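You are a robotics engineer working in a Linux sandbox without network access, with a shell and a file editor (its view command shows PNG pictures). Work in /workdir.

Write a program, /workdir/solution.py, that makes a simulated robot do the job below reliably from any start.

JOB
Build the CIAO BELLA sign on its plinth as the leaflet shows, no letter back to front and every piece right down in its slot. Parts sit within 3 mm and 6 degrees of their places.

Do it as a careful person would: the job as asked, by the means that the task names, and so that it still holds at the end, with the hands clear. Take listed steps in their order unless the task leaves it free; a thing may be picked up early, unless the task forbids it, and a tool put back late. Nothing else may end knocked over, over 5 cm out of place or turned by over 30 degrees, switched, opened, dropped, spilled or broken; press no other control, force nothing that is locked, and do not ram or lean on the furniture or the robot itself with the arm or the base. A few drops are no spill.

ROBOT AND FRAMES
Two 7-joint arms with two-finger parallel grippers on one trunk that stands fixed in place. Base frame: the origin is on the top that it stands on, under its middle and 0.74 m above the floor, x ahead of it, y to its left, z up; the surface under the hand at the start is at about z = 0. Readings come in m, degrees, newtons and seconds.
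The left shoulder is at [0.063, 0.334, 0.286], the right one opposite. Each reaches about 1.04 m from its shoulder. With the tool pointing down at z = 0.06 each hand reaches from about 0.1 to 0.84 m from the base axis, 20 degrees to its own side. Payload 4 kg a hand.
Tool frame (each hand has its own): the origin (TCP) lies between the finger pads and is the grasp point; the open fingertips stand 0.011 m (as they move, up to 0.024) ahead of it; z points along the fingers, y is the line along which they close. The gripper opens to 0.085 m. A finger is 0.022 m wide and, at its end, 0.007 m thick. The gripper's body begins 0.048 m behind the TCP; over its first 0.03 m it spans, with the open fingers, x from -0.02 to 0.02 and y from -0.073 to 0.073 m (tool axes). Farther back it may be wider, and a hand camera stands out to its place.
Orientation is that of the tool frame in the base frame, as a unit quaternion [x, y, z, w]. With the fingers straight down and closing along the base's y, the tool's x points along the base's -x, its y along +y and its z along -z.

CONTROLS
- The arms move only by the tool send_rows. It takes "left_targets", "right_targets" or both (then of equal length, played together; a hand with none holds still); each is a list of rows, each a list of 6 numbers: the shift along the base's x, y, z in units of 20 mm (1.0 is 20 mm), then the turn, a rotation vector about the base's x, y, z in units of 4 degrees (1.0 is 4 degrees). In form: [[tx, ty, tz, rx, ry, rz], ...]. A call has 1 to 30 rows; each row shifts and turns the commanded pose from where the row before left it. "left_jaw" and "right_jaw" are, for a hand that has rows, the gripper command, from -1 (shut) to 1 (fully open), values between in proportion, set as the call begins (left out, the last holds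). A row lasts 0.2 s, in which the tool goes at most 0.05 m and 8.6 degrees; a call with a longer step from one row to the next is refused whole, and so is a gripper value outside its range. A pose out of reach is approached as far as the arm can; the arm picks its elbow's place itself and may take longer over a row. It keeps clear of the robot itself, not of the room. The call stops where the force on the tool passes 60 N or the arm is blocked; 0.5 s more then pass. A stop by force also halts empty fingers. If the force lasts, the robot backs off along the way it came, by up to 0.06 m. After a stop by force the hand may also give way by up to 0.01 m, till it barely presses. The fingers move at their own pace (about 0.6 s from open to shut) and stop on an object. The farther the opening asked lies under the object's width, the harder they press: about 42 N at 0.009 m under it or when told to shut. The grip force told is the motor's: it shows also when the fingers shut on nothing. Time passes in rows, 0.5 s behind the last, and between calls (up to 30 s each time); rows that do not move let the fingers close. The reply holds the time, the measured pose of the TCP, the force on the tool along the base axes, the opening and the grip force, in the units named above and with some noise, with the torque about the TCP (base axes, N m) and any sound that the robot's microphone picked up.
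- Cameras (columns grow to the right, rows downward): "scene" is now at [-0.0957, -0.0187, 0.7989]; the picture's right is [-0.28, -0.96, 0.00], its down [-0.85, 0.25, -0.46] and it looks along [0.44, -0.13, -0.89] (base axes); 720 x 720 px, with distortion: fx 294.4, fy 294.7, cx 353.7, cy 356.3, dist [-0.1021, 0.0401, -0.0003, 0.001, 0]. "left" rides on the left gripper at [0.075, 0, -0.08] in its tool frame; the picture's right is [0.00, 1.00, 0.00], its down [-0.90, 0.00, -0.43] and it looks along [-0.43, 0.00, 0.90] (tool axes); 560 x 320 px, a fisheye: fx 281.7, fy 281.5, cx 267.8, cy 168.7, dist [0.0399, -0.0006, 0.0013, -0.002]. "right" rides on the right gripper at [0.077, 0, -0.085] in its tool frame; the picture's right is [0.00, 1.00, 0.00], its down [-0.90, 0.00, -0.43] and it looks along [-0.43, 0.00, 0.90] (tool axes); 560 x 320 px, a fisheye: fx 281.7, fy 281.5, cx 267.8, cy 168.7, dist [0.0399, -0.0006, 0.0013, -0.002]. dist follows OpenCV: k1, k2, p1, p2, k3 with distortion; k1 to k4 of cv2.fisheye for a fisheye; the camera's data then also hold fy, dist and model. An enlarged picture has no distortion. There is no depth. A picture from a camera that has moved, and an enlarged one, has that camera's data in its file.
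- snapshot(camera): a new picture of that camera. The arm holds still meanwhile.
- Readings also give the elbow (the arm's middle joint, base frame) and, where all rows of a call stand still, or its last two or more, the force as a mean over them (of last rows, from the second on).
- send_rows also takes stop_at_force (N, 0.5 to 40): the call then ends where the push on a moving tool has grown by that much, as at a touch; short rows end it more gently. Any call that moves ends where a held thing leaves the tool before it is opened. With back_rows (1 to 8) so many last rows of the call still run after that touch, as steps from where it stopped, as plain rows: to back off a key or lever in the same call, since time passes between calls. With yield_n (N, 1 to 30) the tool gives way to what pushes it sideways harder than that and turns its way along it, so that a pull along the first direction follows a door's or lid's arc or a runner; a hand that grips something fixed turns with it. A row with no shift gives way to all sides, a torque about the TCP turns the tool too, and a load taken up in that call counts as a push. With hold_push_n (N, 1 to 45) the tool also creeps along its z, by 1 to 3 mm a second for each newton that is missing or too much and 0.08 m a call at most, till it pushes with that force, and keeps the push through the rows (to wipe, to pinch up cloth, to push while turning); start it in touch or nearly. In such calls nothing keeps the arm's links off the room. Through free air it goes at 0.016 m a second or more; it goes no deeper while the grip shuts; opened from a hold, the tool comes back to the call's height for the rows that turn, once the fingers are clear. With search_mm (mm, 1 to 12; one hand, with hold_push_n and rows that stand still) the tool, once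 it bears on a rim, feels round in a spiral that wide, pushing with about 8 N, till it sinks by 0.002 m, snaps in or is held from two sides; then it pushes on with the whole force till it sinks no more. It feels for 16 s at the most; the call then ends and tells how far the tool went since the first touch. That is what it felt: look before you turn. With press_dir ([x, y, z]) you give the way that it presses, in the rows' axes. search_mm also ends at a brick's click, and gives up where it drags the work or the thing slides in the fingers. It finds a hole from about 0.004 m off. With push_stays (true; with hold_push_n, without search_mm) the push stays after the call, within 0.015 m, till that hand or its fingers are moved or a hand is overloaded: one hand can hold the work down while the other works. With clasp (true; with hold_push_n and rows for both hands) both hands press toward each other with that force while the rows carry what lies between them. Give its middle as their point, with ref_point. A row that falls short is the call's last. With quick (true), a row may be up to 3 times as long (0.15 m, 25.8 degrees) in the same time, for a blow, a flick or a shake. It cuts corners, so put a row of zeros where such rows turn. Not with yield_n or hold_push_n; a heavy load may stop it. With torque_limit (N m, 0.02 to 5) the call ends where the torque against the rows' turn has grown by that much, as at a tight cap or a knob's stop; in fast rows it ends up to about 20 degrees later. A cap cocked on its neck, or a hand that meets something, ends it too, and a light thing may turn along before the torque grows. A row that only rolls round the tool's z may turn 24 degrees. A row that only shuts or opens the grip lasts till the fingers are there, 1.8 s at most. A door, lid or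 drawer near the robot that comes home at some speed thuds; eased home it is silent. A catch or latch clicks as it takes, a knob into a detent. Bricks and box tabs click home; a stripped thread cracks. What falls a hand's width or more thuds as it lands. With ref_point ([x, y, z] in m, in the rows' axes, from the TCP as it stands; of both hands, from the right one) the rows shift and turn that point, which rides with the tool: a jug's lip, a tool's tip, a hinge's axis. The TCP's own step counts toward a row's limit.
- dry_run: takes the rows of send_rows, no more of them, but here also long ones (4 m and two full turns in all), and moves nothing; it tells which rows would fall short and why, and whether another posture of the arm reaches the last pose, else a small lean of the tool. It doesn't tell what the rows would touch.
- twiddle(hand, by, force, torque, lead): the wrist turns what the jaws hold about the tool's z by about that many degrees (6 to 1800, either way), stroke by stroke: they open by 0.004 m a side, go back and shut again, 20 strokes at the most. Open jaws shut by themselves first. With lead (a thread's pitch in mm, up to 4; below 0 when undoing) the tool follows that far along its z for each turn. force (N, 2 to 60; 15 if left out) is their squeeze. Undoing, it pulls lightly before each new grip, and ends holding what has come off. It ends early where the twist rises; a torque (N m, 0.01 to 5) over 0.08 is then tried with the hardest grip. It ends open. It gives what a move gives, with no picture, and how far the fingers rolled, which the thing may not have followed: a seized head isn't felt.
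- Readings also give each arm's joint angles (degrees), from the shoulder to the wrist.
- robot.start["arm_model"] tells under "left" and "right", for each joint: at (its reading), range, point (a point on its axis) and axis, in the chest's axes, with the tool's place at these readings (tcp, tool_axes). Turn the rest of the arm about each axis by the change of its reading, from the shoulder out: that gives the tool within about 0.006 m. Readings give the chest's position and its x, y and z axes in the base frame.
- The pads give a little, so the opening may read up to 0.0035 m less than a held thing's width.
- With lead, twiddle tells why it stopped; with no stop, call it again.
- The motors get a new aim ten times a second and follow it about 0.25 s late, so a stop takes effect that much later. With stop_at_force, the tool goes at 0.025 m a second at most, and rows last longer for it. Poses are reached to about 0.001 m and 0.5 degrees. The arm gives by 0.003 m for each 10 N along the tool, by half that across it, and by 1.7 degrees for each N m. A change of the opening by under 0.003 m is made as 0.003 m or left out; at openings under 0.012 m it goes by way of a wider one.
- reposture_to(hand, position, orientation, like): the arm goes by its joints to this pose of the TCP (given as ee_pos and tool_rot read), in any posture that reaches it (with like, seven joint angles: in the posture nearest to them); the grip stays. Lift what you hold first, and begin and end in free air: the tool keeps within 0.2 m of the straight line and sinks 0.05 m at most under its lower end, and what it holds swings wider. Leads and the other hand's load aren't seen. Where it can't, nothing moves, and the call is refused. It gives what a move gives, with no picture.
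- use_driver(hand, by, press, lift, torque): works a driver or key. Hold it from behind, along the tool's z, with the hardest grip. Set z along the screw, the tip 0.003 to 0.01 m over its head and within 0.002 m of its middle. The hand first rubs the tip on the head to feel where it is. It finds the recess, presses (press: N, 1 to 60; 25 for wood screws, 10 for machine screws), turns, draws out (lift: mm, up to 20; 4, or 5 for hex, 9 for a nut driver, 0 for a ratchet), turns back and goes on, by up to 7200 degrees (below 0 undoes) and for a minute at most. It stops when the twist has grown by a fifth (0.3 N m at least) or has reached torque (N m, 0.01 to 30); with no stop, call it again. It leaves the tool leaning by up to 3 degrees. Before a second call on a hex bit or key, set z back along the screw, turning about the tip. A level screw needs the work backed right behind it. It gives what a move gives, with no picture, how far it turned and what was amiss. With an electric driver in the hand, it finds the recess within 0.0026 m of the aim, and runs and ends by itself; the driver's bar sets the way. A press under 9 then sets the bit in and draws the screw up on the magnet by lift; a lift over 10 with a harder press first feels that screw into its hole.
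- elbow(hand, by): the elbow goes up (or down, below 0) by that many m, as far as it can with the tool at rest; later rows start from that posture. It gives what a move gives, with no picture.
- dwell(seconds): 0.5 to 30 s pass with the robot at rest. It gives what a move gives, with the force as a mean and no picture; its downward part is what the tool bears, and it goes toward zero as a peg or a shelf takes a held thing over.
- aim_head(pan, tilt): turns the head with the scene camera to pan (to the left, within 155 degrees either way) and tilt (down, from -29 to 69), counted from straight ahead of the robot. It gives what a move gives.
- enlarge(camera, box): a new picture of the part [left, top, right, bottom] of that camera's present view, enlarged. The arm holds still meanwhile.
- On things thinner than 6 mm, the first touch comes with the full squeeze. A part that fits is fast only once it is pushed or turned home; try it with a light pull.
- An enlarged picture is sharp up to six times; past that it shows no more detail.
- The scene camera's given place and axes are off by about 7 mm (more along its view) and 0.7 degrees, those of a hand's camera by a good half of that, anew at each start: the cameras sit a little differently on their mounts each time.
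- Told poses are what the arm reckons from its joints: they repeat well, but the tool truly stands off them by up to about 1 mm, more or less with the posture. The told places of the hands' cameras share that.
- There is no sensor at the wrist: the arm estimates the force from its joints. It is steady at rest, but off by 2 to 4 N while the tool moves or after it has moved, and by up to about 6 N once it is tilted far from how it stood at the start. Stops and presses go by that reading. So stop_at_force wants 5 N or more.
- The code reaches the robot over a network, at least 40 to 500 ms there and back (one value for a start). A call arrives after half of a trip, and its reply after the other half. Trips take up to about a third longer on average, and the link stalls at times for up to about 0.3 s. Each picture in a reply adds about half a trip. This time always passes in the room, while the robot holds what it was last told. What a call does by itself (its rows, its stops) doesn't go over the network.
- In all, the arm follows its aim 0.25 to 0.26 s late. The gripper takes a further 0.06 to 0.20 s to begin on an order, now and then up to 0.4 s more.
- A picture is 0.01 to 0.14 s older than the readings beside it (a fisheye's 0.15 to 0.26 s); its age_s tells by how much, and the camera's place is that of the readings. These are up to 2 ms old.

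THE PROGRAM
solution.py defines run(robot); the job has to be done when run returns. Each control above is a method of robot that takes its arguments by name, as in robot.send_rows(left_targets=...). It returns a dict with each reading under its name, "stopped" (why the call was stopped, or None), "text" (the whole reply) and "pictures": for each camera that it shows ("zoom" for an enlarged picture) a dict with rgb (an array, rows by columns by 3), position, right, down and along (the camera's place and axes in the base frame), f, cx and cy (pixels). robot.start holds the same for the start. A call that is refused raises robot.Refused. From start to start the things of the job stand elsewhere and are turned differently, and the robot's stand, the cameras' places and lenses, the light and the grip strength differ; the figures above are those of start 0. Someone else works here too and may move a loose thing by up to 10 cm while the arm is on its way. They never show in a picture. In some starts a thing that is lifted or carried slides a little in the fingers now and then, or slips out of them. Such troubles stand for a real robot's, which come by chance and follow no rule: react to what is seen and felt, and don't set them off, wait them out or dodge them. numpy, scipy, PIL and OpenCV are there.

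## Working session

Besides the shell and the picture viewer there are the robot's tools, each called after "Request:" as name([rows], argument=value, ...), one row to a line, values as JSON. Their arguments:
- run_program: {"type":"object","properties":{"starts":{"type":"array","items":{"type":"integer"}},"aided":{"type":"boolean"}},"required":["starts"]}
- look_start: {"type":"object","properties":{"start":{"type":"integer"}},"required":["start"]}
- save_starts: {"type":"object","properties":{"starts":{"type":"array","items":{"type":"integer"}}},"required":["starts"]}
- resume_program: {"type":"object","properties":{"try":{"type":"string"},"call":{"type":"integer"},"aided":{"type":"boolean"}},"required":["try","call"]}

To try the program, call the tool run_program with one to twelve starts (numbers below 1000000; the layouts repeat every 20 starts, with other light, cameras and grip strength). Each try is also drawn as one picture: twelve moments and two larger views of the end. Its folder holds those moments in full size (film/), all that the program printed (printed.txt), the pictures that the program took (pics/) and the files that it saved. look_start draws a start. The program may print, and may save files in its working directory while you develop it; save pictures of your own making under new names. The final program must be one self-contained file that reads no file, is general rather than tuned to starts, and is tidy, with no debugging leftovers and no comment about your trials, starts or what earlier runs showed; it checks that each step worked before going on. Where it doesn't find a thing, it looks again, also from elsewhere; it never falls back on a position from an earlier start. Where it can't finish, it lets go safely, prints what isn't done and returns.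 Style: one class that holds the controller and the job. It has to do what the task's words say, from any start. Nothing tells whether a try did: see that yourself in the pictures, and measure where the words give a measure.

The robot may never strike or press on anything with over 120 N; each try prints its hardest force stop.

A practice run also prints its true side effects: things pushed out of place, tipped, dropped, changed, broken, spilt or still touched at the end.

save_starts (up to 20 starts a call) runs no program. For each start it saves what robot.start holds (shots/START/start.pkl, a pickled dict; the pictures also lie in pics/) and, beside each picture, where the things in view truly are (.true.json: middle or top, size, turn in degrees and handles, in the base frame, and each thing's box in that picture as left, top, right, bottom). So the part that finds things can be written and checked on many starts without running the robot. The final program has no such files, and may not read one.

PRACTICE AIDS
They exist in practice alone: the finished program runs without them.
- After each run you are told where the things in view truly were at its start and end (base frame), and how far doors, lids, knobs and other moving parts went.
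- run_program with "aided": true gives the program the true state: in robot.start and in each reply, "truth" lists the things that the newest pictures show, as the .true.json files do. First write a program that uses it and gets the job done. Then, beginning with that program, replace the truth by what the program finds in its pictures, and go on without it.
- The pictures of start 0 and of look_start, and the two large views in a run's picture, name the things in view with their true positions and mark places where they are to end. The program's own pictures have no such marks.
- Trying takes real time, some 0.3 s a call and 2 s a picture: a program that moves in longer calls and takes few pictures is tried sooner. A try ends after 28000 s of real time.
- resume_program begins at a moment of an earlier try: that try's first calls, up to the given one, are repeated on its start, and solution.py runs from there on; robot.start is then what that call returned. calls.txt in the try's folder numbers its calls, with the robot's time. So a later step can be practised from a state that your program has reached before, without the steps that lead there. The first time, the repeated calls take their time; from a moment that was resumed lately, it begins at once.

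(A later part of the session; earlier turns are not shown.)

Request:
run_program(starts=[0,1,3,7,11,16,17,19], aided=true)

```text
start 0: the program ran to its end; ended at 1161 s after 461 calls; force stops 0; side effects: none; picture: runs/017_start0/film.png
truly, at the start (base frame, m): pink b letter middle [0.184, -0.52, 0.046], turned -64.0 degrees; pink e letter middle [0.317, 0.147, 0.046], turned 65.0 degrees; pink l letter middle [0.221, -0.426, 0.046], turned -64.0 degrees; pink l letter middle [0.413, 0.177, 0.046], turned 65.0 degrees; pink a letter middle [0.281, -0.548, 0.046], turned -64.0 degrees; wooden lemon middle [0.387, -0.432, 0.036], turned -114.0 degrees; blue c letter middle [0.385, 0.115, 0.046], turned 65.0 degrees; blue i letter middle [0.154, -0.459, 0.046], turned -64.0 degrees; blue a letter middle [0.374, 0.27, 0.046], turned -115.0 degrees; blue o letter middle [0.345, 0.209, 0.046], turned -115.0 degrees; wooden lemon middle [0.202, 0.208, 0.036], turned -50.0 degrees; leaflet middle [0.593, -0.232, 0.133], turned -102.0 degrees; slotted letter holder middle [0.218, -0.504, 0.011], turned -64.0 degrees; stepped sign plinth middle [0.308, -0.16, 0.046], turned -90.0 degrees; slotted letter holder middle [0.379, 0.193, 0.011], turned -115.0 degrees
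truly, at the end (base frame, m): pink b letter middle [0.184, -0.52, 0.046], turned -64.0 degrees; pink e letter middle [0.317, 0.147, 0.046], turned 65.0 degrees; pink l letter middle [0.221, -0.426, 0.046], turned -64.0 degrees; pink l letter middle [0.413, 0.177, 0.046], turned 65.0 degrees; pink a letter middle [0.275, -0.276, 0.05], turned 90.0 degrees; wooden lemon middle [0.387, -0.432, 0.036], turned -114.0 degrees; blue c letter middle [0.337, -0.073, 0.116], turned -90.0 degrees; blue i letter middle [0.154, -0.459, 0.046], turned -64.0 degrees; blue a letter middle [0.374, 0.27, 0.046], turned -115.0 degrees; blue o letter middle [0.337, -0.247, 0.116], turned -89.0 degrees; wooden lemon middle [0.203, 0.187, 0.036], turned -58.0 degrees; slotted letter holder middle [0.218, -0.504, 0.011], turned -64.0 degrees
Setback: the pink A slipped out of the fingers.
Setback: the pink A slipped out of the fingers.
Setback: the pink A slipped out of the fingers.
pink A SEATED 6
Setback: the blue C slipped out of the fingers.
blue C SEATED 3
Setback: the blue O slipped out of the fingers.
blue O SEATED 5
real 2258 s, cpu 352 s

start 1: the program ran to its end; ended at 911 s after 366 calls; force stops 0; side effects: none; picture: runs/017_start1/film.png
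truly, at the start (base frame, m): pink b letter middle [0.19, -0.354, 0.046], turned -101.0 degrees; pink e letter middle [0.201, 0.24, 0.046], turned 98.0 degrees; pink l letter middle [0.276, -0.301, 0.046], turned -101.0 degrees; pink l letter middle [0.266, 0.317, 0.046], turned 98.0 degrees; pink a letter middle [0.251, -0.434, 0.046], turned -101.0 degrees; wooden lemon middle [0.358, -0.447, 0.036], turned -147.0 degrees; blue c letter middle [0.275, 0.25, 0.046], turned 98.0 degrees; blue i letter middle [0.202, -0.287, 0.046], turned -101.0 degrees; blue a letter middle [0.183, 0.375, 0.046], turned -82.0 degrees; blue o letter middle [0.192, 0.307, 0.046], turned -82.0 degrees; wooden lemon middle [0.374, 0.281, 0.036], turned -108.0 degrees; leaflet middle [0.513, 0.052, 0.133], turned -89.0 degrees; stepped sign plinth middle [0.258, -0.01, 0.046], turned -90.0 degrees; slotted letter holder middle [0.229, 0.312, 0.011], turned -82.0 degrees; slotted letter holder middle [0.226, -0.361, 0.011], turned -101.0 degrees
truly, at the end (base frame, m): pink b letter middle [0.189, -0.354, 0.046], turned -101.0 degrees; pink e letter middle [0.201, 0.24, 0.046], turned 98.0 degrees; pink l letter middle [0.225, -0.01, 0.05], turned -90.0 degrees; pink l letter middle [0.225, -0.068, 0.05], turned -90.0 degrees; pink a letter middle [0.25, -0.434, 0.046], turned -101.0 degrees; wooden lemon middle [0.358, -0.447, 0.036], turned -147.0 degrees; blue c letter middle [0.275, 0.25, 0.046], turned 98.0 degrees; blue i letter middle [0.239, 0.145, 0.046], turned -94.0 degrees; blue a letter middle [0.183, 0.375, 0.046], turned -82.0 degrees; blue o letter middle [0.192, 0.307, 0.046], turned -82.0 degrees; wooden lemon middle [0.374, 0.281, 0.036], turned -108.0 degrees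; square green bottle middle [0.214, -0.885, 0.05], turned -70.0 degrees; slotted letter holder middle [0.226, -0.361, 0.011], turned -101.0 degrees; square yellow bottle middle [0.319, -0.885, 0.05], turned -82.0 degrees
Setback: the pink L slipped out of the fingers.
pink L SEATED 2
Setback: the pink L slipped out of the fingers.
pink L SEATED 3
Setback: the blue I slipped out of the fingers.
Setback: the blue I is not where it was.
Setback: the blue I is not where it was.
Setback: the blue I is not where it was.
Setback: the blue I is not where it was.
Setback: the blue I is not where it was.
Setback: the blue I is not where it was.
Setback: the blue I is not where it was.
blue I FAILED 14
real 1818 s, cpu 321 s

start 3: the program ran to its end; ended at 648 s after 316 calls; force stops 0; side effects: none; picture: runs/017_start3/film.png
truly, at the start (base frame, m): pink b letter middle [0.373, -0.526, 0.046], turned -77.0 degrees; pink e letter middle [0.251, 0.092, 0.046], turned 91.0 degrees; pink l letter middle [0.432, -0.443, 0.046], turned -77.0 degrees; pink l letter middle [0.326, 0.161, 0.046], turned 91.0 degrees; pink a letter middle [0.462, -0.576, 0.046], turned -77.0 degrees; wooden lemon middle [0.414, -0.181, 0.036], turned -138.0 degrees; blue c letter middle [0.326, 0.093, 0.046], turned 91.0 degrees; blue i letter middle [0.358, -0.46, 0.046], turned -77.0 degrees; blue a letter middle [0.25, 0.228, 0.046], turned -89.0 degrees; blue o letter middle [0.251, 0.16, 0.046], turned -89.0 degrees; wooden lemon middle [0.159, 0.264, 0.036], turned 106.0 degrees; slotted letter holder middle [0.41, -0.518, 0.011], turned -77.0 degrees; leaflet middle [0.617, -0.092, 0.133], turned -95.0 degrees; stepped sign plinth middle [0.308, -0.16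, 0.046], turned -90.0 degrees; slotted letter holder middle [0.288, 0.161, 0.011], turned -89.0 degrees
truly, at the end (base frame, m): pink b letter middle [0.373, -0.526, 0.046], turned -77.0 degrees; pink e letter middle [0.251, 0.092, 0.046], turned 91.0 degrees; pink l letter middle [0.432, -0.443, 0.046], turned -77.0 degrees; pink l letter middle [0.275, -0.218, 0.05], turned -91.0 degrees; pink a letter middle [0.462, -0.577, 0.046], turned -77.0 degrees; wooden lemon middle [0.414, -0.181, 0.036], turned -138.0 degrees; blue c letter middle [0.326, 0.093, 0.046], turned 91.0 degrees; blue i letter middle [0.337, -0.131, 0.116], turned 90.0 degrees; blue a letter middle [0.337, -0.189, 0.116], turned -90.0 degrees; blue o letter middle [0.251, 0.16, 0.046], turned -89.0 degrees; wooden lemon middle [0.159, 0.264, 0.036], turned 106.0 degrees; slotted letter holder middle [0.41, -0.518, 0.011], turned -77.0 degrees
Setback: the pink L slipped out of the fingers.
pink L SEATED 2
Setback: the blue I slipped out of the fingers.
blue I SEATED 3
Setback: the blue A slipped out of the fingers.
blue A SEATED 2
real 1442 s, cpu 226 s

start 7: the program ran to its end; ended at 738 s after 316 calls; force stops 0; side effects: none; picture: runs/017_start7/film.png
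truly, at the start (base frame, m): pink b letter middle [0.225, -0.42, 0.046], turned -87.0 degrees; pink e letter middle [0.191, 0.248, 0.046], turned 89.0 degrees; pink l letter middle [0.297, -0.349, 0.046], turned -87.0 degrees; pink l letter middle [0.267, 0.315, 0.046], turned 89.0 degrees; pink a letter middle [0.304, -0.485, 0.046], turned -87.0 degrees; wooden lemon middle [0.41, -0.095, 0.036], turned -176.0 degrees; blue c letter middle [0.266, 0.247, 0.046], turned 89.0 degrees; blue i letter middle [0.222, -0.353, 0.046], turned -87.0 degrees; blue a letter middle [0.193, 0.384, 0.046], turned -91.0 degrees; blue o letter middle [0.192, 0.316, 0.046], turned -91.0 degrees; wooden lemon middle [0.393, 0.312, 0.036], turned 70.0 degrees; leaflet middle [0.58, -0.159, 0.133], turned -88.0 degrees; stepped sign plinth middle [0.258, -0.06, 0.046], turned -90.0 degrees; slotted letter holder middle [0.263, -0.419, 0.011], turned -87.0 degrees
truly, at the end (base frame, m): pink b letter middle [0.225, -0.42, 0.046], turned -87.0 degrees; pink e letter middle [0.191, 0.248, 0.046], turned 89.0 degrees; pink l letter middle [0.297, -0.349, 0.046], turned -87.0 degrees; pink l letter middle [0.267, 0.315, 0.046], turned 89.0 degrees; pink a letter middle [0.304, -0.485, 0.046], turned -87.0 degrees; wooden lemon middle [0.287, 0.085, 0.112], turned 90.0 degrees; blue c letter middle [0.266, 0.247, 0.046], turned 89.0 degrees; blue i letter middle [0.222, -0.353, 0.046], turned -87.0 degrees; blue a letter middle [0.287, -0.089, 0.116], turned 90.0 degrees; blue o letter middle [0.192, 0.316, 0.046], turned -91.0 degrees; wooden lemon middle [0.287, -0.205, 0.112], turned -90.0 degrees; slotted letter holder middle [0.263, -0.419, 0.011], turned -87.0 degrees;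 square green bottle middle [0.214, -0.935, 0.05], turned -70.0 degrees
Setback: the blue A slipped out of the fingers.
Setback: the blue A is not where it was.
Setback: the blue A is not where it was.
blue A SEATED 6
Setback: the yellow lemon slipped out of the fingers.
yellow lemon SEATED 2
Setback: the yellow lemon slipped out of the fingers.
yellow lemon SEATED 2
real 1611 s, cpu 295 s

start 11: the program ran to its end; ended at 1302 s after 520 calls; force stops 0; side effects: none; picture: runs/017_start11/film.png
truly, at the start (base frame, m): pink b letter middle [0.301, -0.293, 0.046], turned -88.0 degrees; pink e letter middle [0.209, 0.309, 0.046], turned 113.0 degrees; pink l letter middle [0.374, -0.223, 0.046], turned -88.0 degrees; pink l letter middle [0.252, 0.401, 0.046], turned 113.0 degrees; pink a letter middle [0.377, -0.359, 0.046], turned -88.0 degrees; wooden lemon middle [0.443, -0.074, 0.036], turned -26.0 degrees; blue c letter middle [0.278, 0.338, 0.046], turned 113.0 degrees; blue i letter middle [0.299, -0.225, 0.046], turned -88.0 degrees; blue a letter middle [0.156, 0.434, 0.046], turned -67.0 degrees; blue o letter middle [0.183, 0.372, 0.046], turned -67.0 degrees; wooden lemon middle [0.171, 0.101, 0.036], turned -168.0 degrees; leaflet middle [0.617, -0.015, 0.133], turned -89.0 degrees; stepped sign plinth middle [0.308, 0.04, 0.046], turned -90.0 degrees; slotted letter holder middle [0.338, -0.292, 0.011], turned -88.0 degrees
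truly, at the end (base frame, m): pink b letter middle [0.3, -0.293, 0.046], turned -89.0 degrees; pink e letter middle [0.209, 0.309, 0.046], turned 113.0 degrees; pink l letter middle [0.275, 0.04, 0.05], turned -90.0 degrees; pink l letter middle [0.252, 0.401, 0.046], turned 113.0 degrees; pink a letter middle [0.275, -0.076, 0.05], turned -90.0 degrees; wooden lemon middle [0.443, -0.074, 0.036], turned -26.0 degrees; blue c letter middle [0.278, 0.338, 0.046], turned 113.0 degrees; blue i letter middle [0.299, 0.095, 0.047], turned -92.0 degrees; blue a letter middle [0.156, 0.434, 0.046], turned -67.0 degrees; blue o letter middle [0.183, 0.372, 0.046], turned -67.0 degrees; wooden lemon middle [0.171, 0.101, 0.036], turned -168.0 degrees; square green bottle middle [0.264, -0.835, 0.05], turned -70.0 degrees; slotted letter holder middle [0.217, 0.386, 0.011], turned -67.0 degrees; square yellow bottle middle [0.369, -0.835, 0.05], turned -82.0 degrees; square blue bottle middle [0.264, -0.925, 0.05], turned -102.0 degrees
Setback: the pink L slipped out of the fingers.
pink L SEATED 11
Setback: the pink A slipped out of the fingers.
pink A SEATED 3
Setback: the blue I slipped out of the fingers.
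Setback: no hand can get at the blue I.
Setback: no hand can get at the blue I.
Setback: no hand can get at the blue I.
Setback: no hand can get at the blue I.
Setback: no hand can get at the blue I.
Setback: no hand can get at the blue I.
Setback: no hand can get at the blue I.
blue I FAILED 14
real 2851 s, cpu 652 s

start 16: the program ran to its end; ended at 783 s after 396 calls; force stops 0; side effects: none; picture: runs/017_start16/film.png
truly, at the start (base frame, m): pink b letter middle [0.241, -0.137, 0.046], turned -81.0 degrees; pink e letter middle [0.175, 0.505, 0.046], turned 114.0 degrees; pink l letter middle [0.304, -0.058, 0.046], turned -81.0 degrees; pink l letter middle [0.216, 0.598, 0.046], turned 114.0 degrees; pink a letter middle [0.326, -0.192, 0.046], turned -81.0 degrees; wooden lemon middle [0.416, -0.042, 0.036], turned 84.0 degrees; blue c letter middle [0.244, 0.536, 0.046], turned 114.0 degrees; blue i letter middle [0.23, -0.07, 0.046], turned -81.0 degrees; blue a letter middle [0.119, 0.629, 0.046], turned -66.0 degrees; blue o letter middle [0.147, 0.567, 0.046], turned -66.0 degrees; wooden lemon middle [0.336, 0.6, 0.036], turned 151.0 degrees; leaflet middle [0.502, 0.237, 0.133], turned -91.0 degrees; stepped sign plinth middle [0.308, 0.24, 0.046], turned -90.0 degrees; slotted letter holder middle [0.182, 0.583, 0.011], turned -66.0 degrees; slotted letter holder middle [0.278, -0.131, 0.011], turned -81.0 degrees
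truly, at the end (base frame, m): pink b letter middle [0.275, 0.356, 0.05], turned -90.0 degrees; pink e letter middle [0.175, 0.505, 0.046], turned 114.0 degrees; pink l letter middle [0.275, 0.24, 0.05], turned -90.0 degrees; pink l letter middle [0.216, 0.598, 0.046], turned 114.0 degrees; pink a letter middle [0.326, -0.192, 0.046], turned -81.0 degrees; wooden lemon middle [0.416, -0.042, 0.036], turned 84.0 degrees; blue c letter middle [0.244, 0.536, 0.046], turned 114.0 degrees; blue i letter middle [0.23, -0.07, 0.046], turned -81.0 degrees; blue a letter middle [0.119, 0.629, 0.046], turned -66.0 degrees; blue o letter middle [0.337, 0.153, 0.116], turned -90.0 degrees; wooden lemon middle [0.336, 0.6, 0.036], turned 151.0 degrees; square green bottle middle [0.264, -0.635, 0.05], turned -70.0 degrees; square blue bottle middle [0.264, -0.725, 0.05], turned -102.0 degrees; slotted letter holder middle [0.182, 0.583, 0.011], turned -66.0 degrees; square yellow bottle middle [0.369, -0.635, 0.05], turned -82.0 degrees; square pink bottle middle [0.369, -0.725, 0.05], turned -87.0 degrees
Setback: the pink B slipped out of the fingers.
pink B SEATED 1
Setback: the pink L slipped out of the fingers.
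pink L SEATED 3
Setback: the blue O slipped out of the fingers.
Setback: the blue O is not where it was.
Setback: the blue O is not where it was.
Setback: the blue O is not where it was.
blue O SEATED 10
real 1737 s, cpu 289 s

start 17: the program ran to its end; ended at 1072 s after 429 calls; force stops 0; side effects: none; picture: runs/017_start17/film.png
truly, at the start (base frame, m): pink b letter middle [0.231, -0.329, 0.046], turned -98.0 degrees; pink e letter middle [0.229, 0.314, 0.046], turned 74.0 degrees; pink l letter middle [0.315, -0.272, 0.046], turned -98.0 degrees; pink l letter middle [0.32, 0.358, 0.046], turned 74.0 degrees; pink a letter middle [0.296, -0.407, 0.046], turned -98.0 degrees; wooden lemon middle [0.062, -0.147, 0.036], turned -26.0 degrees; blue c letter middle [0.301, 0.293, 0.046], turned 74.0 degrees; blue i letter middle [0.241, -0.261, 0.046], turned -98.0 degrees; blue a letter middle [0.266, 0.444, 0.046], turned -106.0 degrees; blue o letter middle [0.247, 0.379, 0.046], turned -106.0 degrees; wooden lemon middle [0.397, 0.067, 0.036], turned 91.0 degrees; slotted letter holder middle [0.268, -0.334, 0.011], turned -98.0 degrees; leaflet middle [0.561, 0.075, 0.133], turned -96.0 degrees; stepped sign plinth middle [0.258, -0.01, 0.046], turned -90.0 degrees; slotted letter holder middle [0.283, 0.369, 0.011], turned -106.0 degrees
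truly, at the end (base frame, m): pink b letter middle [0.231, -0.329, 0.046], turned -98.0 degrees; pink e letter middle [0.229, 0.314, 0.046], turned 74.0 degrees; pink l letter middle [0.225, -0.01, 0.05], turned -90.0 degrees; pink l letter middle [0.32, 0.358, 0.046], turned 74.0 degrees; pink a letter middle [0.296, -0.407, 0.046], turned -98.0 degrees; wooden lemon middle [0.062, -0.147, 0.036], turned -26.0 degrees; blue c letter middle [0.301, 0.293, 0.046], turned 74.0 degrees; blue i letter middle [0.241, -0.261, 0.046], turned -98.0 degrees; blue a letter middle [0.266, 0.444, 0.046], turned -106.0 degrees; blue o letter middle [0.287, -0.097, 0.116], turned 90.0 degrees; wooden lemon middle [0.287, -0.155, 0.112], turned -90.0 degrees; square green bottle middle [0.214, -0.885, 0.05], turned -70.0 degrees; slotted letter holder middle [0.283, 0.369, 0.011], turned -106.0 degrees; square yellow bottle middle [0.319, -0.885, 0.05], turned -82.0 degrees; slotted letter holder middle [0.268, -0.334, 0.011], turned -98.0 degrees
Setback: the pink L slipped out of the fingers.
Setback: the pink L is not where it was.
pink L SEATED 5
Setback: the blue O slipped out of the fingers.
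blue O SEATED 5
Setback: the yellow lemon slipped out of the fingers.
yellow lemon SEATED 3
real 2161 s, cpu 373 s

start 19: the program ran to its end; ended at 948 s after 401 calls; force stops 0; side effects: none; picture: runs/017_start19/film.png
truly, at the start (base frame, m): pink b letter middle [0.289, -0.391, 0.046], turned -105.0 degrees; pink e letter middle [0.341, 0.224, 0.046], turned 72.0 degrees; pink l letter middle [0.379, -0.346, 0.046], turned -105.0 degrees; pink l letter middle [0.433, 0.266, 0.046], turned 72.0 degrees; pink a letter middle [0.343, -0.477, 0.046], turned -105.0 degrees; wooden lemon middle [0.183, -0.383, 0.036], turned 54.0 degrees; blue c letter middle [0.412, 0.202, 0.046], turned 72.0 degrees; blue i letter middle [0.307, -0.326, 0.046], turned -105.0 degrees; blue a letter middle [0.382, 0.354, 0.046], turned -108.0 degrees; blue o letter middle [0.361, 0.289, 0.046], turned -108.0 degrees; wooden lemon middle [0.216, 0.265, 0.036], turned -17.0 degrees; leaflet middle [0.563, -0.138, 0.133], turned -81.0 degrees; slotted letter holder middle [0.325, -0.401, 0.011], turned -105.0 degrees; stepped sign plinth middle [0.308, -0.06, 0.046], turned -90.0 degrees; slotted letter holder middle [0.397, 0.278, 0.011], turned -108.0 degrees
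truly, at the end (base frame, m): pink b letter middle [0.289, -0.391, 0.046], turned -105.0 degrees; pink e letter middle [0.341, 0.224, 0.046], turned 72.0 degrees; pink l letter middle [0.379, -0.346, 0.046], turned -105.0 degrees; pink l letter middle [0.433, 0.266, 0.046], turned 72.0 degrees; pink a letter middle [0.275, -0.176, 0.05], turned 90.0 degrees; wooden lemon middle [0.183, -0.383, 0.036], turned 54.0 degrees; blue c letter middle [0.412, 0.202, 0.046], turned 72.0 degrees; blue i letter middle [0.307, -0.326, 0.046], turned -105.0 degrees; blue a letter middle [0.29, 0.09, 0.045], turned -103.0 degrees; blue o letter middle [0.361, 0.289, 0.046], turned -108.0 degrees; wooden lemon middle [0.337, 0.085, 0.112], turned -90.0 degrees; slotted letter holder middle [0.325, -0.401, 0.011], turned -105.0 degrees
Setback: the pink A slipped out of the fingers.
Setback: the pink A is not where it was.
pink A SEATED 5
Setback: the blue A slipped out of the fingers.
Setback: the blue A is not where it was.
Setback: the blue A is not where it was.
Setback: the blue A is not where it was.
Setback: the blue A is not where it was.
Setback: the blue A is not where it was.
Setback: the blue A is not where it was.
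blue A FAILED 15
Setback: the yellow lemon slipped out of the fingers.
yellow lemon SEATED 2
real 2010 s, cpu 399 s
```

```bash
cd /workdir; for s in 1 19; do echo == $s; awk '/DROP blue/{p=1} p' runs/017_start$s/log.txt | grep -v "survey\|reposture\|  check" | cut -c1-210 | head -48; done
```

```text
== 1
[242 540s] DROP blue I (231.5 73.4 120.3 h-96.1 l7.4)
[244 544s]   forget blue I (231.6 73.4 120.6 h-96.1 l7.3) d0.13 s0.75
[244 544s] Setback: the blue I slipped out of the fingers.
[252 558s]   rec upright scene 252 [0.233 0.172 0.06 ] blue A h80 l0 d0.89 | blue I h84 l0 d0.93
[252 558s]   rec fallen scene 252 [0.233 0.172 0.06 ] blue I h-95 l103 d0.30 | blue I h-82 l102 d0.55 | blue I h11 l90 d0.66
[252 558s]   rec leaning scene 252 [0.233 0.172 0.06 ] blue I h-99 l102 d0.31 | blue I h39 l59 d0.45 | blue I h-93 l152 d0.47
[252 558s]   + scene blue I (237.3 122.3 51.1 h-95.3 l103.1) d0.30 s0.98 
[253 558s] TRUTH
[257 584s] APPROACH True blue I (237.3 122.3 51.1 h-95.3 l103.1) d0.30 s0.98 right lean 0 w0 cost 0.6 (137.6 98.9 51.1 h-95.3 l103.1) [ 69.  33.  -0.  89.  -0.  57. -69.]
[258 584s]   forget blue I (235.6 121.2 50.6 h-94.2 l103.3) d0.54 s0.68
[260 584s]   + right
[260 584s]   forget blue I (235.6 121.2 50.6 h-94.2 l103.3) d0.54 s0.68
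[260 584s]   loose blue I (235.6 121.2 50.6 h-94.2 l103.3) d0.54 s0.68 moved [ 0.8  1.6 -1. ]
[260 584s] Setback: the blue I is not where it was.
[268 608s]   rec upright scene 268 [0.233 0.172 0.06 ] blue A h82 l0 d0.89 | blue I h85 l0 d0.90
[268 608s]   rec fallen scene 268 [0.233 0.172 0.06 ] blue I h-95 l103 d0.28 | blue I h-83 l102 d0.56 | blue I h11 l90 d0.64
[268 608s]   rec leaning scene 268 [0.233 0.172 0.06 ] blue I h-97 l103 d0.30 | blue I h-93 l152 d0.48 | blue I h-75 l141 d0.48
[268 608s]   + scene blue I (237.3 122.3 51.1 h-95.3 l103.0) d0.28 s0.98 
[269 608s] TRUTH
[273 634s] APPROACH True blue I (237.3 122.3 51.1 h-95.3 l103.0) d0.28 s0.98 right lean 0 w0 cost 0.6 (137.6 98.9 51.1 h-95.3 l103.0) [ 69.  33.   0.  89.   0.  58. -69.]
[274 634s]   forget blue I (235.7 121.0 50.5 h-94.2 l103.3) d0.47 s0.62
[276 634s]   + right
[276 634s]   forget blue I (235.7 121.0 50.5 h-94.2 l103.3) d0.47 s0.62
[276 634s]   loose blue I (235.7 121.0 50.5 h-94.2 l103.3) d0.47 s0.62 moved [ 0.8  1.5 -1.2]
[276 634s] Setback: the blue I is not where it was.
[284 658s]   rec upright scene 284 [0.233 0.172 0.06 ] blue A h82 l0 d0.89 | blue I h85 l0 d0.91
[284 658s]   rec fallen scene 284 [0.233 0.172 0.06 ] blue I h-95 l103 d0.29 | blue I h-84 l104 d0.56 | blue I h11 l90 d0.67
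[284 658s]   rec leaning scene 284 [0.233 0.172 0.06 ] blue I h-99 l102 d0.31 | blue I h103 l35 d0.43 | blue I h-75 l141 d0.47
[284 658s]   + scene blue I (237.3 122.3 51.1 h-95.2 l103.0) d0.29 s0.98 
[285 658s] TRUTH
[289 684s] APPROACH True blue I (237.3 122.3 51.1 h-95.2 l103.0) d0.29 s0.98 right lean 0 w0 cost 0.6 (137.6 98.9 51.1 h-95.2 l103.0) [ 69.  33.  -1.  89.   0.  58. -69.]
[290 684s]   forget blue I (235.7 121.2 50.5 h-94.1 l103.3) d0.53 s0.67
[292 684s]   + right
[292 684s]   forget blue I (235.7 121.2 50.5 h-94.1 l103.3) d0.53 s0.67
[292 684s]   loose blue I (235.7 121.2 50.5 h-94.1 l103.3) d0.53 s0.67 moved [ 0.8  1.6 -1. ]
[292 684s] Setback: the blue I is not where it was.
[300 707s]   rec upright scene 300 [0.233 0.172 0.06 ] blue A h82 l0 d0.89 | blue I h84 l0 d0.93
[300 707s]   rec fallen scene 300 [0.233 0.172 0.06 ] blue I h-95 l103 d0.29 | blue I h-82 l102 d0.55 | blue I h11 l90 d0.65
[300 707s]   rec leaning scene 300 [0.233 0.172 0.06 ] blue I h-97 l103 d0.31 | blue I h-75 l140 d0.46 | blue I h103 l35 d0.46
[300 707s]   + scene blue I (237.3 122.3 51.0 h-94.9 l103.0) d0.29 s0.98 
[301 707s] TRUTH
[305 733s] APPROACH True blue I (237.3 122.3 51.0 h-94.9 l103.0) d0.29 s0.98 right lean 0 w0 cost 0.6 (137.6 98.9 51.0 h-94.9 l103.0) [ 69.  34.  -0.  89.   0.  58. -69.]
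[306 733s]   forget blue I (235.5 121.0 50.5 h-93.9 l103.3) d0.55 s0.70
[308 733s]   + right
[308 733s]   forget blue I (235.5 121.0 50.5 h-93.9 l103.3) d0.55 s0.70
[308 733s]   loose blue I (235.5 121.0 50.5 h-93.9 l103.3) d0.55 s0.70 moved [ 0.8  1.7 -1.2]
[308 733s] Setback: the blue I is not where it was.
[316 757s]   rec upright scene 316 [0.233 0.172 0.06 ] blue A h81 l0 d0.91 | blue I h84 l0 d0.91
== 19
[167 339s] DROP blue A (274.3 14.9 98.6 h-109.5 l3.9)
[169 343s]   forget blue A (274.2 15.1 98.8 h-109.5 l3.9) d0.13 s0.99
[169 343s] Setback: the blue A slipped out of the fingers.
[177 355s]   rec upright scene 177 [0.287 0.078 0.06 ] blue O h78 l0 d0.63 | blue C h78 l0 d0.68 | blue A h78 l0 d0.68
[177 355s]   rec fallen scene 177 [0.287 0.078 0.06 ] blue A h-104 l107 d0.24 | blue A h-101 l106 d0.56 | blue A h109 l52 d0.64
[177 355s]   rec leaning scene 177 [0.287 0.078 0.06 ] blue A h-100 l106 d0.29 | blue A h-92 l156 d0.38 | blue A h-105 l136 d0.47
[177 355s]   + scene blue A (288.1 55.0 51.1 h-104.4 l107.1) d0.24 s0.97 
[178 355s] TRUTH
[182 380s] APPROACH True blue A (288.1 55.0 51.1 h-104.4 l107.1) d0.24 s0.97 left lean 0 w0 cost 0.5 (213.3 140.1 51.1 h-104.4 l107.1) [ 48.  18.  -1. 116.   0.  46. -50.]
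[183 380s]   forget blue A (287.4 56.6 44.8 h-88.7 l104.2) d0.35 s0.39
[185 380s]   + left
[185 380s]   forget blue A (287.4 56.6 44.8 h-88.7 l104.2) d0.35 s0.39
[185 380s]   loose blue A (287.4 56.6 44.8 h-88.7 l104.2) d0.35 s0.39 moved [5.6 1.  3.2]
[185 380s] Setback: the blue A is not where it was.
[193 402s]   rec upright scene 193 [0.287 0.078 0.06 ] blue O h78 l0 d0.63 | blue C h77 l0 d0.66 | blue A h79 l0 d0.67
[193 402s]   rec fallen scene 193 [0.287 0.078 0.06 ] blue A h-104 l107 d0.24 | blue A h-100 l107 d0.55 | blue A h109 l52 d0.65
[193 402s]   rec leaning scene 193 [0.287 0.078 0.06 ] blue A h-92 l157 d0.37 | blue A h-91 l104 d0.42 | blue A h-105 l137 d0.44
[193 402s]   + scene blue A (288.1 55.0 51.2 h-104.3 l107.1) d0.24 s0.97 
[194 402s] TRUTH
[198 426s] APPROACH True blue A (288.1 55.0 51.2 h-104.3 l107.1) d0.24 s0.97 left lean 0 w0 cost 0.5 (213.3 140.1 51.2 h-104.3 l107.1) [ 49.  17.  -1. 117.   0.  46. -50.]
[199 426s]   loose blue A (287.9 56.6 45.9 h-87.6 l104.2) d0.33 s0.39 moved [4.6 0.5 3. ]
[200 428s]   follow  off [0.  0.2 0.4] F [1.0, -0.8, 1.9] w 0.0 25.9 2.3s
[202 431s]   follow 5 STOP off [ 0.4 -0.4 13.4] F [-0.2, 1.6, 3.5] w 0.0 25.7 1.6s
[204 437s]   follow 10  off [ 0.9  0.1 -0.5] F [0.4, 0.3, 1.3] w 0.0 25.9 5.3s
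[205 439s]   forget blue A (287.9 56.6 45.9 h-87.6 l104.2) d0.33 s0.39
[211 448s]   rec upright scene 211 [0.285 0.094 0.06 ] blue A h76 l0 d0.66 | blue O h77 l0 d0.67 | blue C h77 l0 d0.71
[211 448s]   rec fallen scene 211 [0.285 0.094 0.06 ] blue A h-106 l107 d0.23 | blue A h-102 l106 d0.61 | blue A h80 l51 d0.64
[211 448s]   rec leaning scene 211 [0.285 0.094 0.06 ] blue A h-106 l106 d0.26 | blue A h-93 l157 d0.37 | blue A h83 l24 d0.48
[211 448s]   + scene blue A (284.6 64.6 51.1 h-105.7 l107.1) d0.23 s0.98 
[212 448s] TRUTH
[216 474s] APPROACH True blue A (284.6 64.6 51.1 h-105.7 l107.1) d0.23 s0.98 left lean 0 w0 cost 0.4 (212.7 140.3 51.1 h-105.7 l107.1) [ 48.  16.  -1. 118.   0.  46. -49.]
[217 474s]   loose blue A (284.8 66.5 45.9 h-80.5 l101.9) d0.34 s0.47 moved [4.4 0.2 3.3]
[218 477s]   follow  off [-0.3  0.5 -0.3] F [0.3, 3.1, -0.2] w 0.0 25.9 2.4s
[220 480s]   follow 5 STOP off [-0.6 -0.2 13.1] F [0.3, 1.4, 3.5] w 0.0 26.4 1.7s
[222 486s]   follow 10  off [ 0.9 -0.5 -0.5] F [1.6, 0.7, -0.6] w 0.0 25.8 4.9s
[223 487s]   forget blue A (284.8 66.5 45.9 h-80.5 l101.9) d0.34 s0.47
[229 497s]   rec upright scene 229 [0.285 0.096 0.06 ] blue A h77 l0 d0.69 | blue O h78 l0 d0.70 | blue C h77 l0 d0.72
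[229 497s]   rec fallen scene 229 [0.285 0.096 0.06 ] blue A h-105 l107 d0.23 | blue A h-102 l106 d0.60 | blue A h80 l51 d0.63
[229 497s]   rec leaning scene 229 [0.285 0.096 0.06 ] blue A h-101 l106 d0.29 | blue A h-93 l157 d0.38 | blue A h83 l24 d0.51
[229 497s]   + scene blue A (284.8 66.2 51.2 h-105.3 l107.1) d0.23 s0.98 
[230 497s] TRUTH
[234 523s] APPROACH True blue A (284.8 66.2 51.2 h-105.3 l107.1) d0.23 s0.98 left lean 0 w0 cost 0.4 (212.8 140.3 51.2 h-105.3 l107.1) [ 48.  16.  -0. 118.   0.  45. -49.]
[235 523s]   forget blue A (284.4 67.8 45.3 h-85.1 l103.4) d0.45 s0.57
[237 523s]   + left
[237 523s]   forget blue A (284.4 67.8 45.3 h-85.1 l103.4) d0.45 s0.57
[237 523s]   loose blue A (284.4 67.8 45.3 h-85.1 l103.4) d0.45 s0.57 moved [5.2 0.8 3.1]
[237 523s] Setback: the blue A is not where it was.
[245 546s]   rec upright scene 245 [0.285 0.096 0.06 ] blue O h77 l0 d0.68 | blue A h78 l0 d0.68 | blue C h77 l0 d0.71
```

```bash
cd /workdir; for s in 11; do echo == $s; awk '/DROP/{p=1} p' runs/017_start$s/log.txt | grep -v "survey\|reposture\|  check" | cut -c1-200 | head -130; done
```

```text
== 11
[65 149s] DROP pink L (356.7 -257.3 107.2 h-74.4 l50.6)
[67 152s]   forget pink L (356.8 -257.5 107.1 h-74.4 l50.5) d0.11 s1.00
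[67 152s] Setback: the pink L slipped out of the fingers.
[74 158s]   rec upright scene 74 [ 0.331 -0.355  0.05 ] pink L h-120 l0 d0.52 | pink L h-80 l0 d0.71 | pink A h78 l0 d0.75
[74 158s]   rec fallen scene 74 [ 0.331 -0.355  0.05 ] pink L h19 l51 d0.44 | pink L h-112 l90 d0.57 | pink L h146 l90 d0.58
[74 158s]   rec leaning scene 74 [ 0.331 -0.355  0.05 ] pink L h-119 l147 d0.40 | pink L h-131 l44 d0.43 | pink L h-3 l127 d0.48
[74 158s]   + scene pink L? (320.4 -342.9 71.3 h-119.2 l147.3) d0.40 s0.96 
[75 158s] TRUTH
[78 158s]   + right
[78 158s] inspect [ 0.337 -0.349  0.044]
[80 202s]   forget pink L? (320.4 -342.9 71.3 h-119.2 l147.3) d0.40 s0.96
[82 202s]   rec upright right 82 [ 0.326 -0.375  0.05 ] pink L h-115 l0 d0.62 | pink L h71 l0 d0.68 | pink E h-123 l0 d0.70
[82 202s]   rec fallen right 82 [ 0.326 -0.375  0.05 ] pink L h80 l119 d0.24 | pink L h-23 l90 d0.48 | pink L h-107 l97 d0.50
[82 202s]   rec leaning right 82 [ 0.326 -0.375  0.05 ] pink L h75 l118 d0.28 | pink L h50 l37 d0.33 | pink L h-104 l122 d0.40
[82 202s]   + right pink L (345.5 -322.7 44.9 h79.5 l119.2) d0.24 s0.95 
[86 232s] APPROACH True pink L (345.5 -322.7 44.9 h79.5 l119.2) d0.24 s0.95 right lean 0 w0 cost 0.8 (343.8 -472.3 44.9 h79.5 l119.2) [ -2.  11.  -0. 128.  -0.  41.   2.]
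[87 232s]   loose pink L (343.3 -322.4 44.9 h80.5 l119.5) d0.32 s1.00 moved [-0.1 -2.2 -0. ]
[88 234s]   follow  off [ 0.  -0.4 -0.6] F [0.1, -1.4, 0.1] w 0.0 32.9 1.4s
[90 237s]   follow 5 STOP off [0.  0.5 9.7] F [-0.7, -1.6, 2.0] w 0.0 33.2 1.7s
[92 244s]   follow 10  off [-2.  -0.3 -1. ] F [-1.8, -0.3, 0.9] w 0.0 33.0 6.6s
[93 246s]   forget pink L (343.3 -322.4 44.9 h80.5 l119.5) d0.32 s1.00
[98 248s]   rec upright scene 98 [ 0.331 -0.355  0.05 ] pink L h-119 l0 d0.51 | pink L h-79 l0 d0.70 | pink A h77 l0 d0.77
[98 248s]   rec fallen scene 98 [ 0.331 -0.355  0.05 ] pink L h16 l51 d0.42 | pink L h-112 l90 d0.55 | pink L h148 l90 d0.60
[98 248s]   rec leaning scene 98 [ 0.331 -0.355  0.05 ] pink L h-120 l147 d0.40 | pink L h-131 l43 d0.42 | pink L h-3 l127 d0.47
[98 248s]   + scene pink L? (318.7 -341.9 73.9 h-120.0 l147.2) d0.40 s0.97 
[99 248s] TRUTH
[102 248s]   rec upright right 102 [ 0.334 -0.39   0.05 ] pink A h86 l0 d0.54 | pink B h85 l0 d0.58 | pink L h-94 l0 d0.59
[102 248s]   rec fallen right 102 [ 0.334 -0.39   0.05 ] pink L h82 l119 d0.22 | pink L h81 l52 d0.41 | pink L h-100 l119 d0.44
[102 248s]   rec leaning right 102 [ 0.334 -0.39   0.05 ] pink L h35 l94 d0.16 | pink L h87 l60 d0.16 | pink L h71 l131 d0.21
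[102 248s]   + right pink L? (343.4 -333.5 41.8 h35.2 l93.6) d0.16 s0.51 
[102 248s] inspect [ 0.335 -0.349  0.047]
[105 296s]   forget pink L? (318.7 -341.9 73.9 h-120.0 l147.2) d0.40 s0.97
[106 296s] inspect [ 0.338 -0.365  0.04 ]
[108 303s]   forget pink L? (343.4 -333.5 41.8 h35.2 l93.6) d0.16 s0.51
[110 303s]   rec upright right 110 [ 0.342 -0.339  0.05 ] pink E h106 l0 d0.66 | pink B h-74 l0 d0.67 | pink E h-74 l0 d0.73
[110 303s]   rec fallen right 110 [ 0.342 -0.339  0.05 ] pink L h81 l120 d0.40 | pink L h16 l90 d0.59 | pink L h108 l89 d0.60
[110 303s]   rec leaning right 110 [ 0.342 -0.339  0.05 ] pink L h81 l119 d0.45 | pink L h-79 l33 d0.49 | pink L h-86 l153 d0.49
[110 303s]   + right pink L? (343.4 -322.3 45.9 h81.1 l119.5) d0.40 s0.88 
[110 303s] inspect [ 0.339 -0.35   0.03 ]
[112 323s]   forget pink L? (343.4 -322.3 45.9 h81.1 l119.5) d0.40 s0.88
[114 323s]   rec upright right 114 [ 0.345 -0.372  0.05 ] pink L h-92 l0 d0.60 | pink A h88 l0 d0.72 | pink L h-178 l0 d0.72
[114 323s]   rec fallen right 114 [ 0.345 -0.372  0.05 ] pink L h82 l120 d0.11 | pink L h-96 l97 d0.33 | pink L h177 l90 d0.55
[114 323s]   + right pink L (343.3 -322.1 45.4 h81.6 l119.7) d0.11 s0.88 
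[117 334s] APPROACH True pink L (343.3 -322.1 45.4 h81.6 l119.7) d0.11 s0.88 right lean 0 w0 cost 0.8 (344.0 -472.5 45.4 h81.6 l119.7) [-16.  12. -17. 128.   5.  41.  -5.]
[118 334s]   loose pink L (343.5 -322.9 45.3 h81.4 l119.6) d0.32 s1.00 moved [-0.3  0.2  0.6]
[119 335s]   follow  off [ 0.1 -1.   0.6] F [-0.9, -1.7, 0.9] w 0.0 33.2 1.9s
[121 339s]   follow 5 STOP off [-0.3 -0.5  9.1] F [-0.9, -0.6, 2.4] w 0.0 33.0 1.8s
[124 347s]   follow 10  off [-0.3 -0.7 -0.1] F [0.8, -1.6, 0.2] w 0.0 32.6 7.4s
[125 348s]   forget pink L (343.5 -322.9 45.3 h81.4 l119.6) d0.32 s1.00
[130 351s]   rec upright scene 130 [ 0.331 -0.357  0.05 ] pink L h-118 l0 d0.51 | pink L h-79 l0 d0.72
[130 351s]   rec fallen scene 130 [ 0.331 -0.357  0.05 ] pink L h18 l51 d0.42 | pink L h-147 l90 d0.57 | pink L h-110 l90 d0.58
[130 351s]   rec leaning scene 130 [ 0.331 -0.357  0.05 ] pink L h-119 l147 d0.40 | pink L h-125 l31 d0.45 | pink L h-7 l128 d0.47
[130 351s]   + scene pink L? (320.4 -343.6 71.7 h-119.0 l147.4) d0.40 s0.96 
[131 351s] TRUTH
[134 351s]   rec upright right 134 [ 0.334 -0.391  0.05 ] pink A h88 l0 d0.52 | pink L h-93 l0 d0.59 | pink B h85 l0 d0.62
[134 351s]   rec fallen right 134 [ 0.334 -0.391  0.05 ] pink L h82 l119 d0.23 | pink L h89 l97 d0.42 | pink L h-100 l51 d0.50
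[134 351s]   rec leaning right 134 [ 0.334 -0.391  0.05 ] pink L h87 l60 d0.16 | pink L h-95 l43 d0.22 | pink L h78 l12 d0.23
[134 351s]   + right pink L? (343.5 -341.2 36.6 h87.3 l59.6) d0.16 s0.50 
[134 351s] inspect [ 0.336 -0.35   0.045]
[137 396s]   forget pink L? (320.4 -343.6 71.7 h-119.0 l147.4) d0.40 s0.96
[138 396s] inspect [ 0.337 -0.368  0.053]
[140 399s]   forget pink L? (343.5 -341.2 36.6 h87.3 l59.6) d0.16 s0.50
[142 399s]   rec upright right 142 [ 0.325 -0.379  0.05 ] pink L h-119 l0 d0.68 | pink A h66 l0 d0.70 | pink L h75 l0 d0.70
[142 399s]   rec fallen right 142 [ 0.325 -0.379  0.05 ] pink L h80 l119 d0.21 | pink L h-22 l90 d0.49 | pink L h153 l90 d0.60
[142 399s]   rec leaning right 142 [ 0.325 -0.379  0.05 ] pink L h79 l120 d0.26 | pink L h52 l35 d0.32 | pink L h88 l129 d0.34
[142 399s]   + right pink L (345.4 -323.3 45.4 h80.4 l119.5) d0.21 s0.95 
[145 427s] APPROACH True pink L (345.4 -323.3 45.4 h80.4 l119.5) d0.21 s0.95 right lean 0 w0 cost 0.8 (343.6 -472.4 45.4 h80.4 l119.5) [-12.  12. -13. 128.   4.  41.  -3.]
[146 427s]   loose pink L (343.4 -323.4 45.3 h80.7 l119.6) d0.33 s1.00 moved [-0.1 -2.   0.3]
[147 429s]   follow  off [0.2 0.1 0.5] F [-0.1, -1.0, 1.8] w 0.0 32.9 1.9s
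[149 432s]   follow 5 STOP off [ 0.3 -0.4  9.4] F [0.0, -1.7, 1.4] w 0.0 33.0 1.7s
[151 439s]   follow 10  off [-1.3 -0.9 -0.6] F [0.1, -1.0, 0.4] w 0.0 33.0 6.6s
[152 441s]   forget pink L (343.4 -323.4 45.3 h80.7 l119.6) d0.33 s1.00
[157 443s]   rec upright scene 157 [ 0.331 -0.357  0.05 ] pink L h-122 l0 d0.54 | pink L h-78 l0 d0.71
[157 443s]   rec fallen scene 157 [ 0.331 -0.357  0.05 ] pink L h17 l51 d0.40 | pink L h146 l90 d0.57 | pink L h-109 l90 d0.57
[157 443s]   rec leaning scene 157 [ 0.331 -0.357  0.05 ] pink L h-119 l148 d0.40 | pink L h-124 l31 d0.46 | pink L h-4 l128 d0.48
[157 443s]   + scene pink L? (320.8 -344.1 71.2 h-118.7 l147.5) d0.40 s0.96 
[158 443s] TRUTH
[161 443s]   rec upright right 161 [ 0.335 -0.391  0.05 ] pink A h89 l0 d0.55 | pink L h-92 l0 d0.58 | pink B h89 l0 d0.61
[161 443s]   rec fallen right 161 [ 0.335 -0.391  0.05 ] pink L h82 l119 d0.23 | pink L h91 l97 d0.43 | pink L h-98 l119 d0.43
[161 443s]   rec leaning right 161 [ 0.335 -0.391  0.05 ] pink L h87 l59 d0.15 | pink L h81 l132 d0.16 | pink L h-98 l20 d0.21
[161 443s]   + right pink L? (343.0 -342.2 37.8 h87.4 l59.0) d0.15 s0.49 
[161 443s] inspect [ 0.337 -0.35   0.044]
[164 489s]   forget pink L? (320.8 -344.1 71.2 h-118.7 l147.5) d0.40 s0.96
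[165 489s] inspect [ 0.337 -0.369  0.054]
[167 491s]   forget pink L? (343.0 -342.2 37.8 h87.4 l59.0) d0.15 s0.49
[169 491s]   rec upright right 169 [ 0.33 -0.37  0.05] pink L h79 l0 d0.59 | pink E h-113 l0 d0.68 | pink A h67 l0 d0.71
[169 491s]   rec fallen right 169 [ 0.33 -0.37  0.05] pink L h80 l119 d0.21 | pink L h-21 l90 d0.51 | pink L h153 l90 d0.61
[169 491s]   rec leaning right 169 [ 0.33 -0.37  0.05] pink L h78 l119 d0.27 | pink L h53 l35 d0.31 | pink L h-101 l124 d0.42
[169 491s]   + right pink L (345.6 -323.5 44.9 h80.5 l119.3) d0.21 s0.96 
[172 519s] APPROACH True pink L (345.6 -323.5 44.9 h80.5 l119.3) d0.21 s0.96 right lean 0 w0 cost 0.8 (343.5 -472.3 44.9 h80.5 l119.3) [-14.  12. -15. 128.   5.  41.  -3.]
[173 519s]   loose pink L (343.3 -323.2 45.1 h81.3 l119.5) d0.32 s1.00 moved [-0.2 -2.3 -0.1]
[174 520s]   follow  off [-0.2 -0.7  0.7] F [-0.5, -0.8, 0.9] w 0.0 32.4 1.9s
[176 524s]   follow 5 STOP off [ 0.2 -0.4  9.4] F [0.2, -0.7, 1.6] w 0.0 30.7 1.7s
[178 531s]   follow 10  off [-1.4 -1.4 -0.5] F [0.0, -1.1, 0.1] w 0.0 32.6 6.6s
[179 532s]   forget pink L (343.3 -323.2 45.1 h81.3 l119.5) d0.32 s1.00
[184 535s]   rec upright scene 184 [ 0.331 -0.359  0.05 ] pink L h-117 l0 d0.50 | pink L h-78 l0 d0.71
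[184 535s]   rec fallen scene 184 [ 0.331 -0.359  0.05 ] pink L h15 l51 d0.40 | pink L h147 l90 d0.55 | pink L h-110 l90 d0.56
[184 535s]   rec leaning scene 184 [ 0.331 -0.359  0.05 ] pink L h-119 l147 d0.40 | pink L h-124 l31 d0.46 | pink L h37 l48 d0.47
[184 535s]   + scene pink L? (363.2 -344.7 41.7 h15.5 l51.4) d0.40 s0.61 
[185 535s] TRUTH
[188 535s]   rec upright right 188 [ 0.334 -0.394  0.05 ] pink L h78 l0 d0.50 | pink A h84 l0 d0.53 | pink B h78 l0 d0.53
[188 535s]   rec fallen right 188 [ 0.334 -0.394  0.05 ] pink L h82 l119 d0.23 | pink L h-94 l119 d0.43 | pink L h77 l51 d0.53
[188 535s]   rec leaning right 188 [ 0.334 -0.394  0.05 ] pink L h-57 l84 d0.22 | pink L h-132 l82 d0.32 | pink L h61 l119 d0.32
[188 535s]   + right pink L? (343.1 -342.6 39.7 h-56.6 l84.5) d0.22 s0.59 
[188 535s] inspect [ 0.339 -0.352  0.062]
[190 579s]   forget pink L? (363.2 -344.7 41.7 h15.5 l51.4) d0.40 s0.61
[191 579s] inspect [ 0.337 -0.374  0.043]
[193 584s]   forget pink L? (343.1 -342.6 39.7 h-56.6 l84.5) d0.22 s0.59
[195 584s]   rec upright right 195 [ 0.341 -0.34   0.05 ] pink E h106 l0 d0.63 | pink E h-74 l0 d0.66 | pink A h136 l0 d0.75
[195 584s]   rec fallen right 195 [ 0.341 -0.34   0.05 ] pink L h81 l119 d0.38 | pink L h-40 l52 d0.50 | pink L h16 l90 d0.57
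[195 584s]   rec leaning right 195 [ 0.341 -0.34   0.05 ] pink L h120 l41 d0.40 | pink L h92 l154 d0.42 | pink L h81 l119 d0.42
[195 584s]   + right pink L? (343.7 -324.3 45.8 h81.4 l119.5) d0.38 s0.88 
[195 584s] inspect [ 0.34  -0.352  0.03 ]
[197 603s]   forget pink L? (343.7 -324.3 45.8 h81.4 l119.5) d0.38 s0.88
[199 603s]   rec upright right 199 [ 0.347 -0.377  0.05 ] pink L h-89 l0 d0.61 | pink L h82 l0 d0.62 | pink E h85 l0 d0.65
[199 603s]   rec fallen right 199 [ 0.347 -0.377  0.05 ] pink L h83 l119 d0.13 | pink L h-90 l97 d0.34 | pink L h0 l90 d0.53
[199 603s]   + right pink L (343.3 -323.8 45.3 h82.5 l119.4) d0.13 s0.85 
[202 614s] APPROACH True pink L (343.3 -323.8 45.3 h82.5 l119.4) d0.13 s0.85 right lean 0 w0 cost 0.8 (343.5 -472.4 45.3 h82.5 l119.4) [-10.  11. -10. 128.   3.  41.  -2.]
[203 614s]   loose pink L (343.7 -324.6 45.2 h82.1 l119.7) d0.31 s1.00 moved [-0.3  0.5  0.6]
[204 616s]   follow  off [-0.1  0.2 -0.4] F [-0.3, -0.9, 1.0] w 0.0 33.5 1.4s
[206 618s]   follow 5 STOP off [ 0.5 -0.2  9.3] F [0.6, -2.2, 2.8] w 0.0 32.7 1.7s
[208 626s]   follow 10  off [-1.2 -1.5 -0.9] F [0.4, -0.9, 0.7] w 0.0 33.1 6.6s
[209 627s]   forget pink L (343.7 -324.6 45.2 h82.1 l119.7) d0.31 s1.00
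[214 630s]   rec upright scene 214 [ 0.331 -0.359  0.05 ] pink L h-117 l0 d0.52 | pink L h-74 l0 d0.71
[214 630s]   rec fallen scene 214 [ 0.331 -0.359  0.05 ] pink L h21 l51 d0.43 | pink L h-110 l90 d0.55 | pink L h146 l90 d0.58
[214 630s]   rec leaning scene 214 [ 0.331 -0.359  0.05 ] pink L h-118 l148 d0.41 | pink L h-124 l31 d0.44 | pink L h9 l47 d0.47
[214 630s]   + scene pink L? (318.3 -344.9 74.8 h-118.0 l147.5) d0.41 s0.97 
[215 630s] TRUTH
[218 630s]   rec upright right 218 [ 0.335 -0.39   0.05 ] pink A h89 l0 d0.53 | pink B h88 l0 d0.59 | pink L h-92 l0 d0.61
[218 630s]   rec fallen right 218 [ 0.335 -0.39   0.05 ] pink L h83 l119 d0.23 | pink L h-97 l119 d0.41 | pink L h-101 l51 d0.41
```

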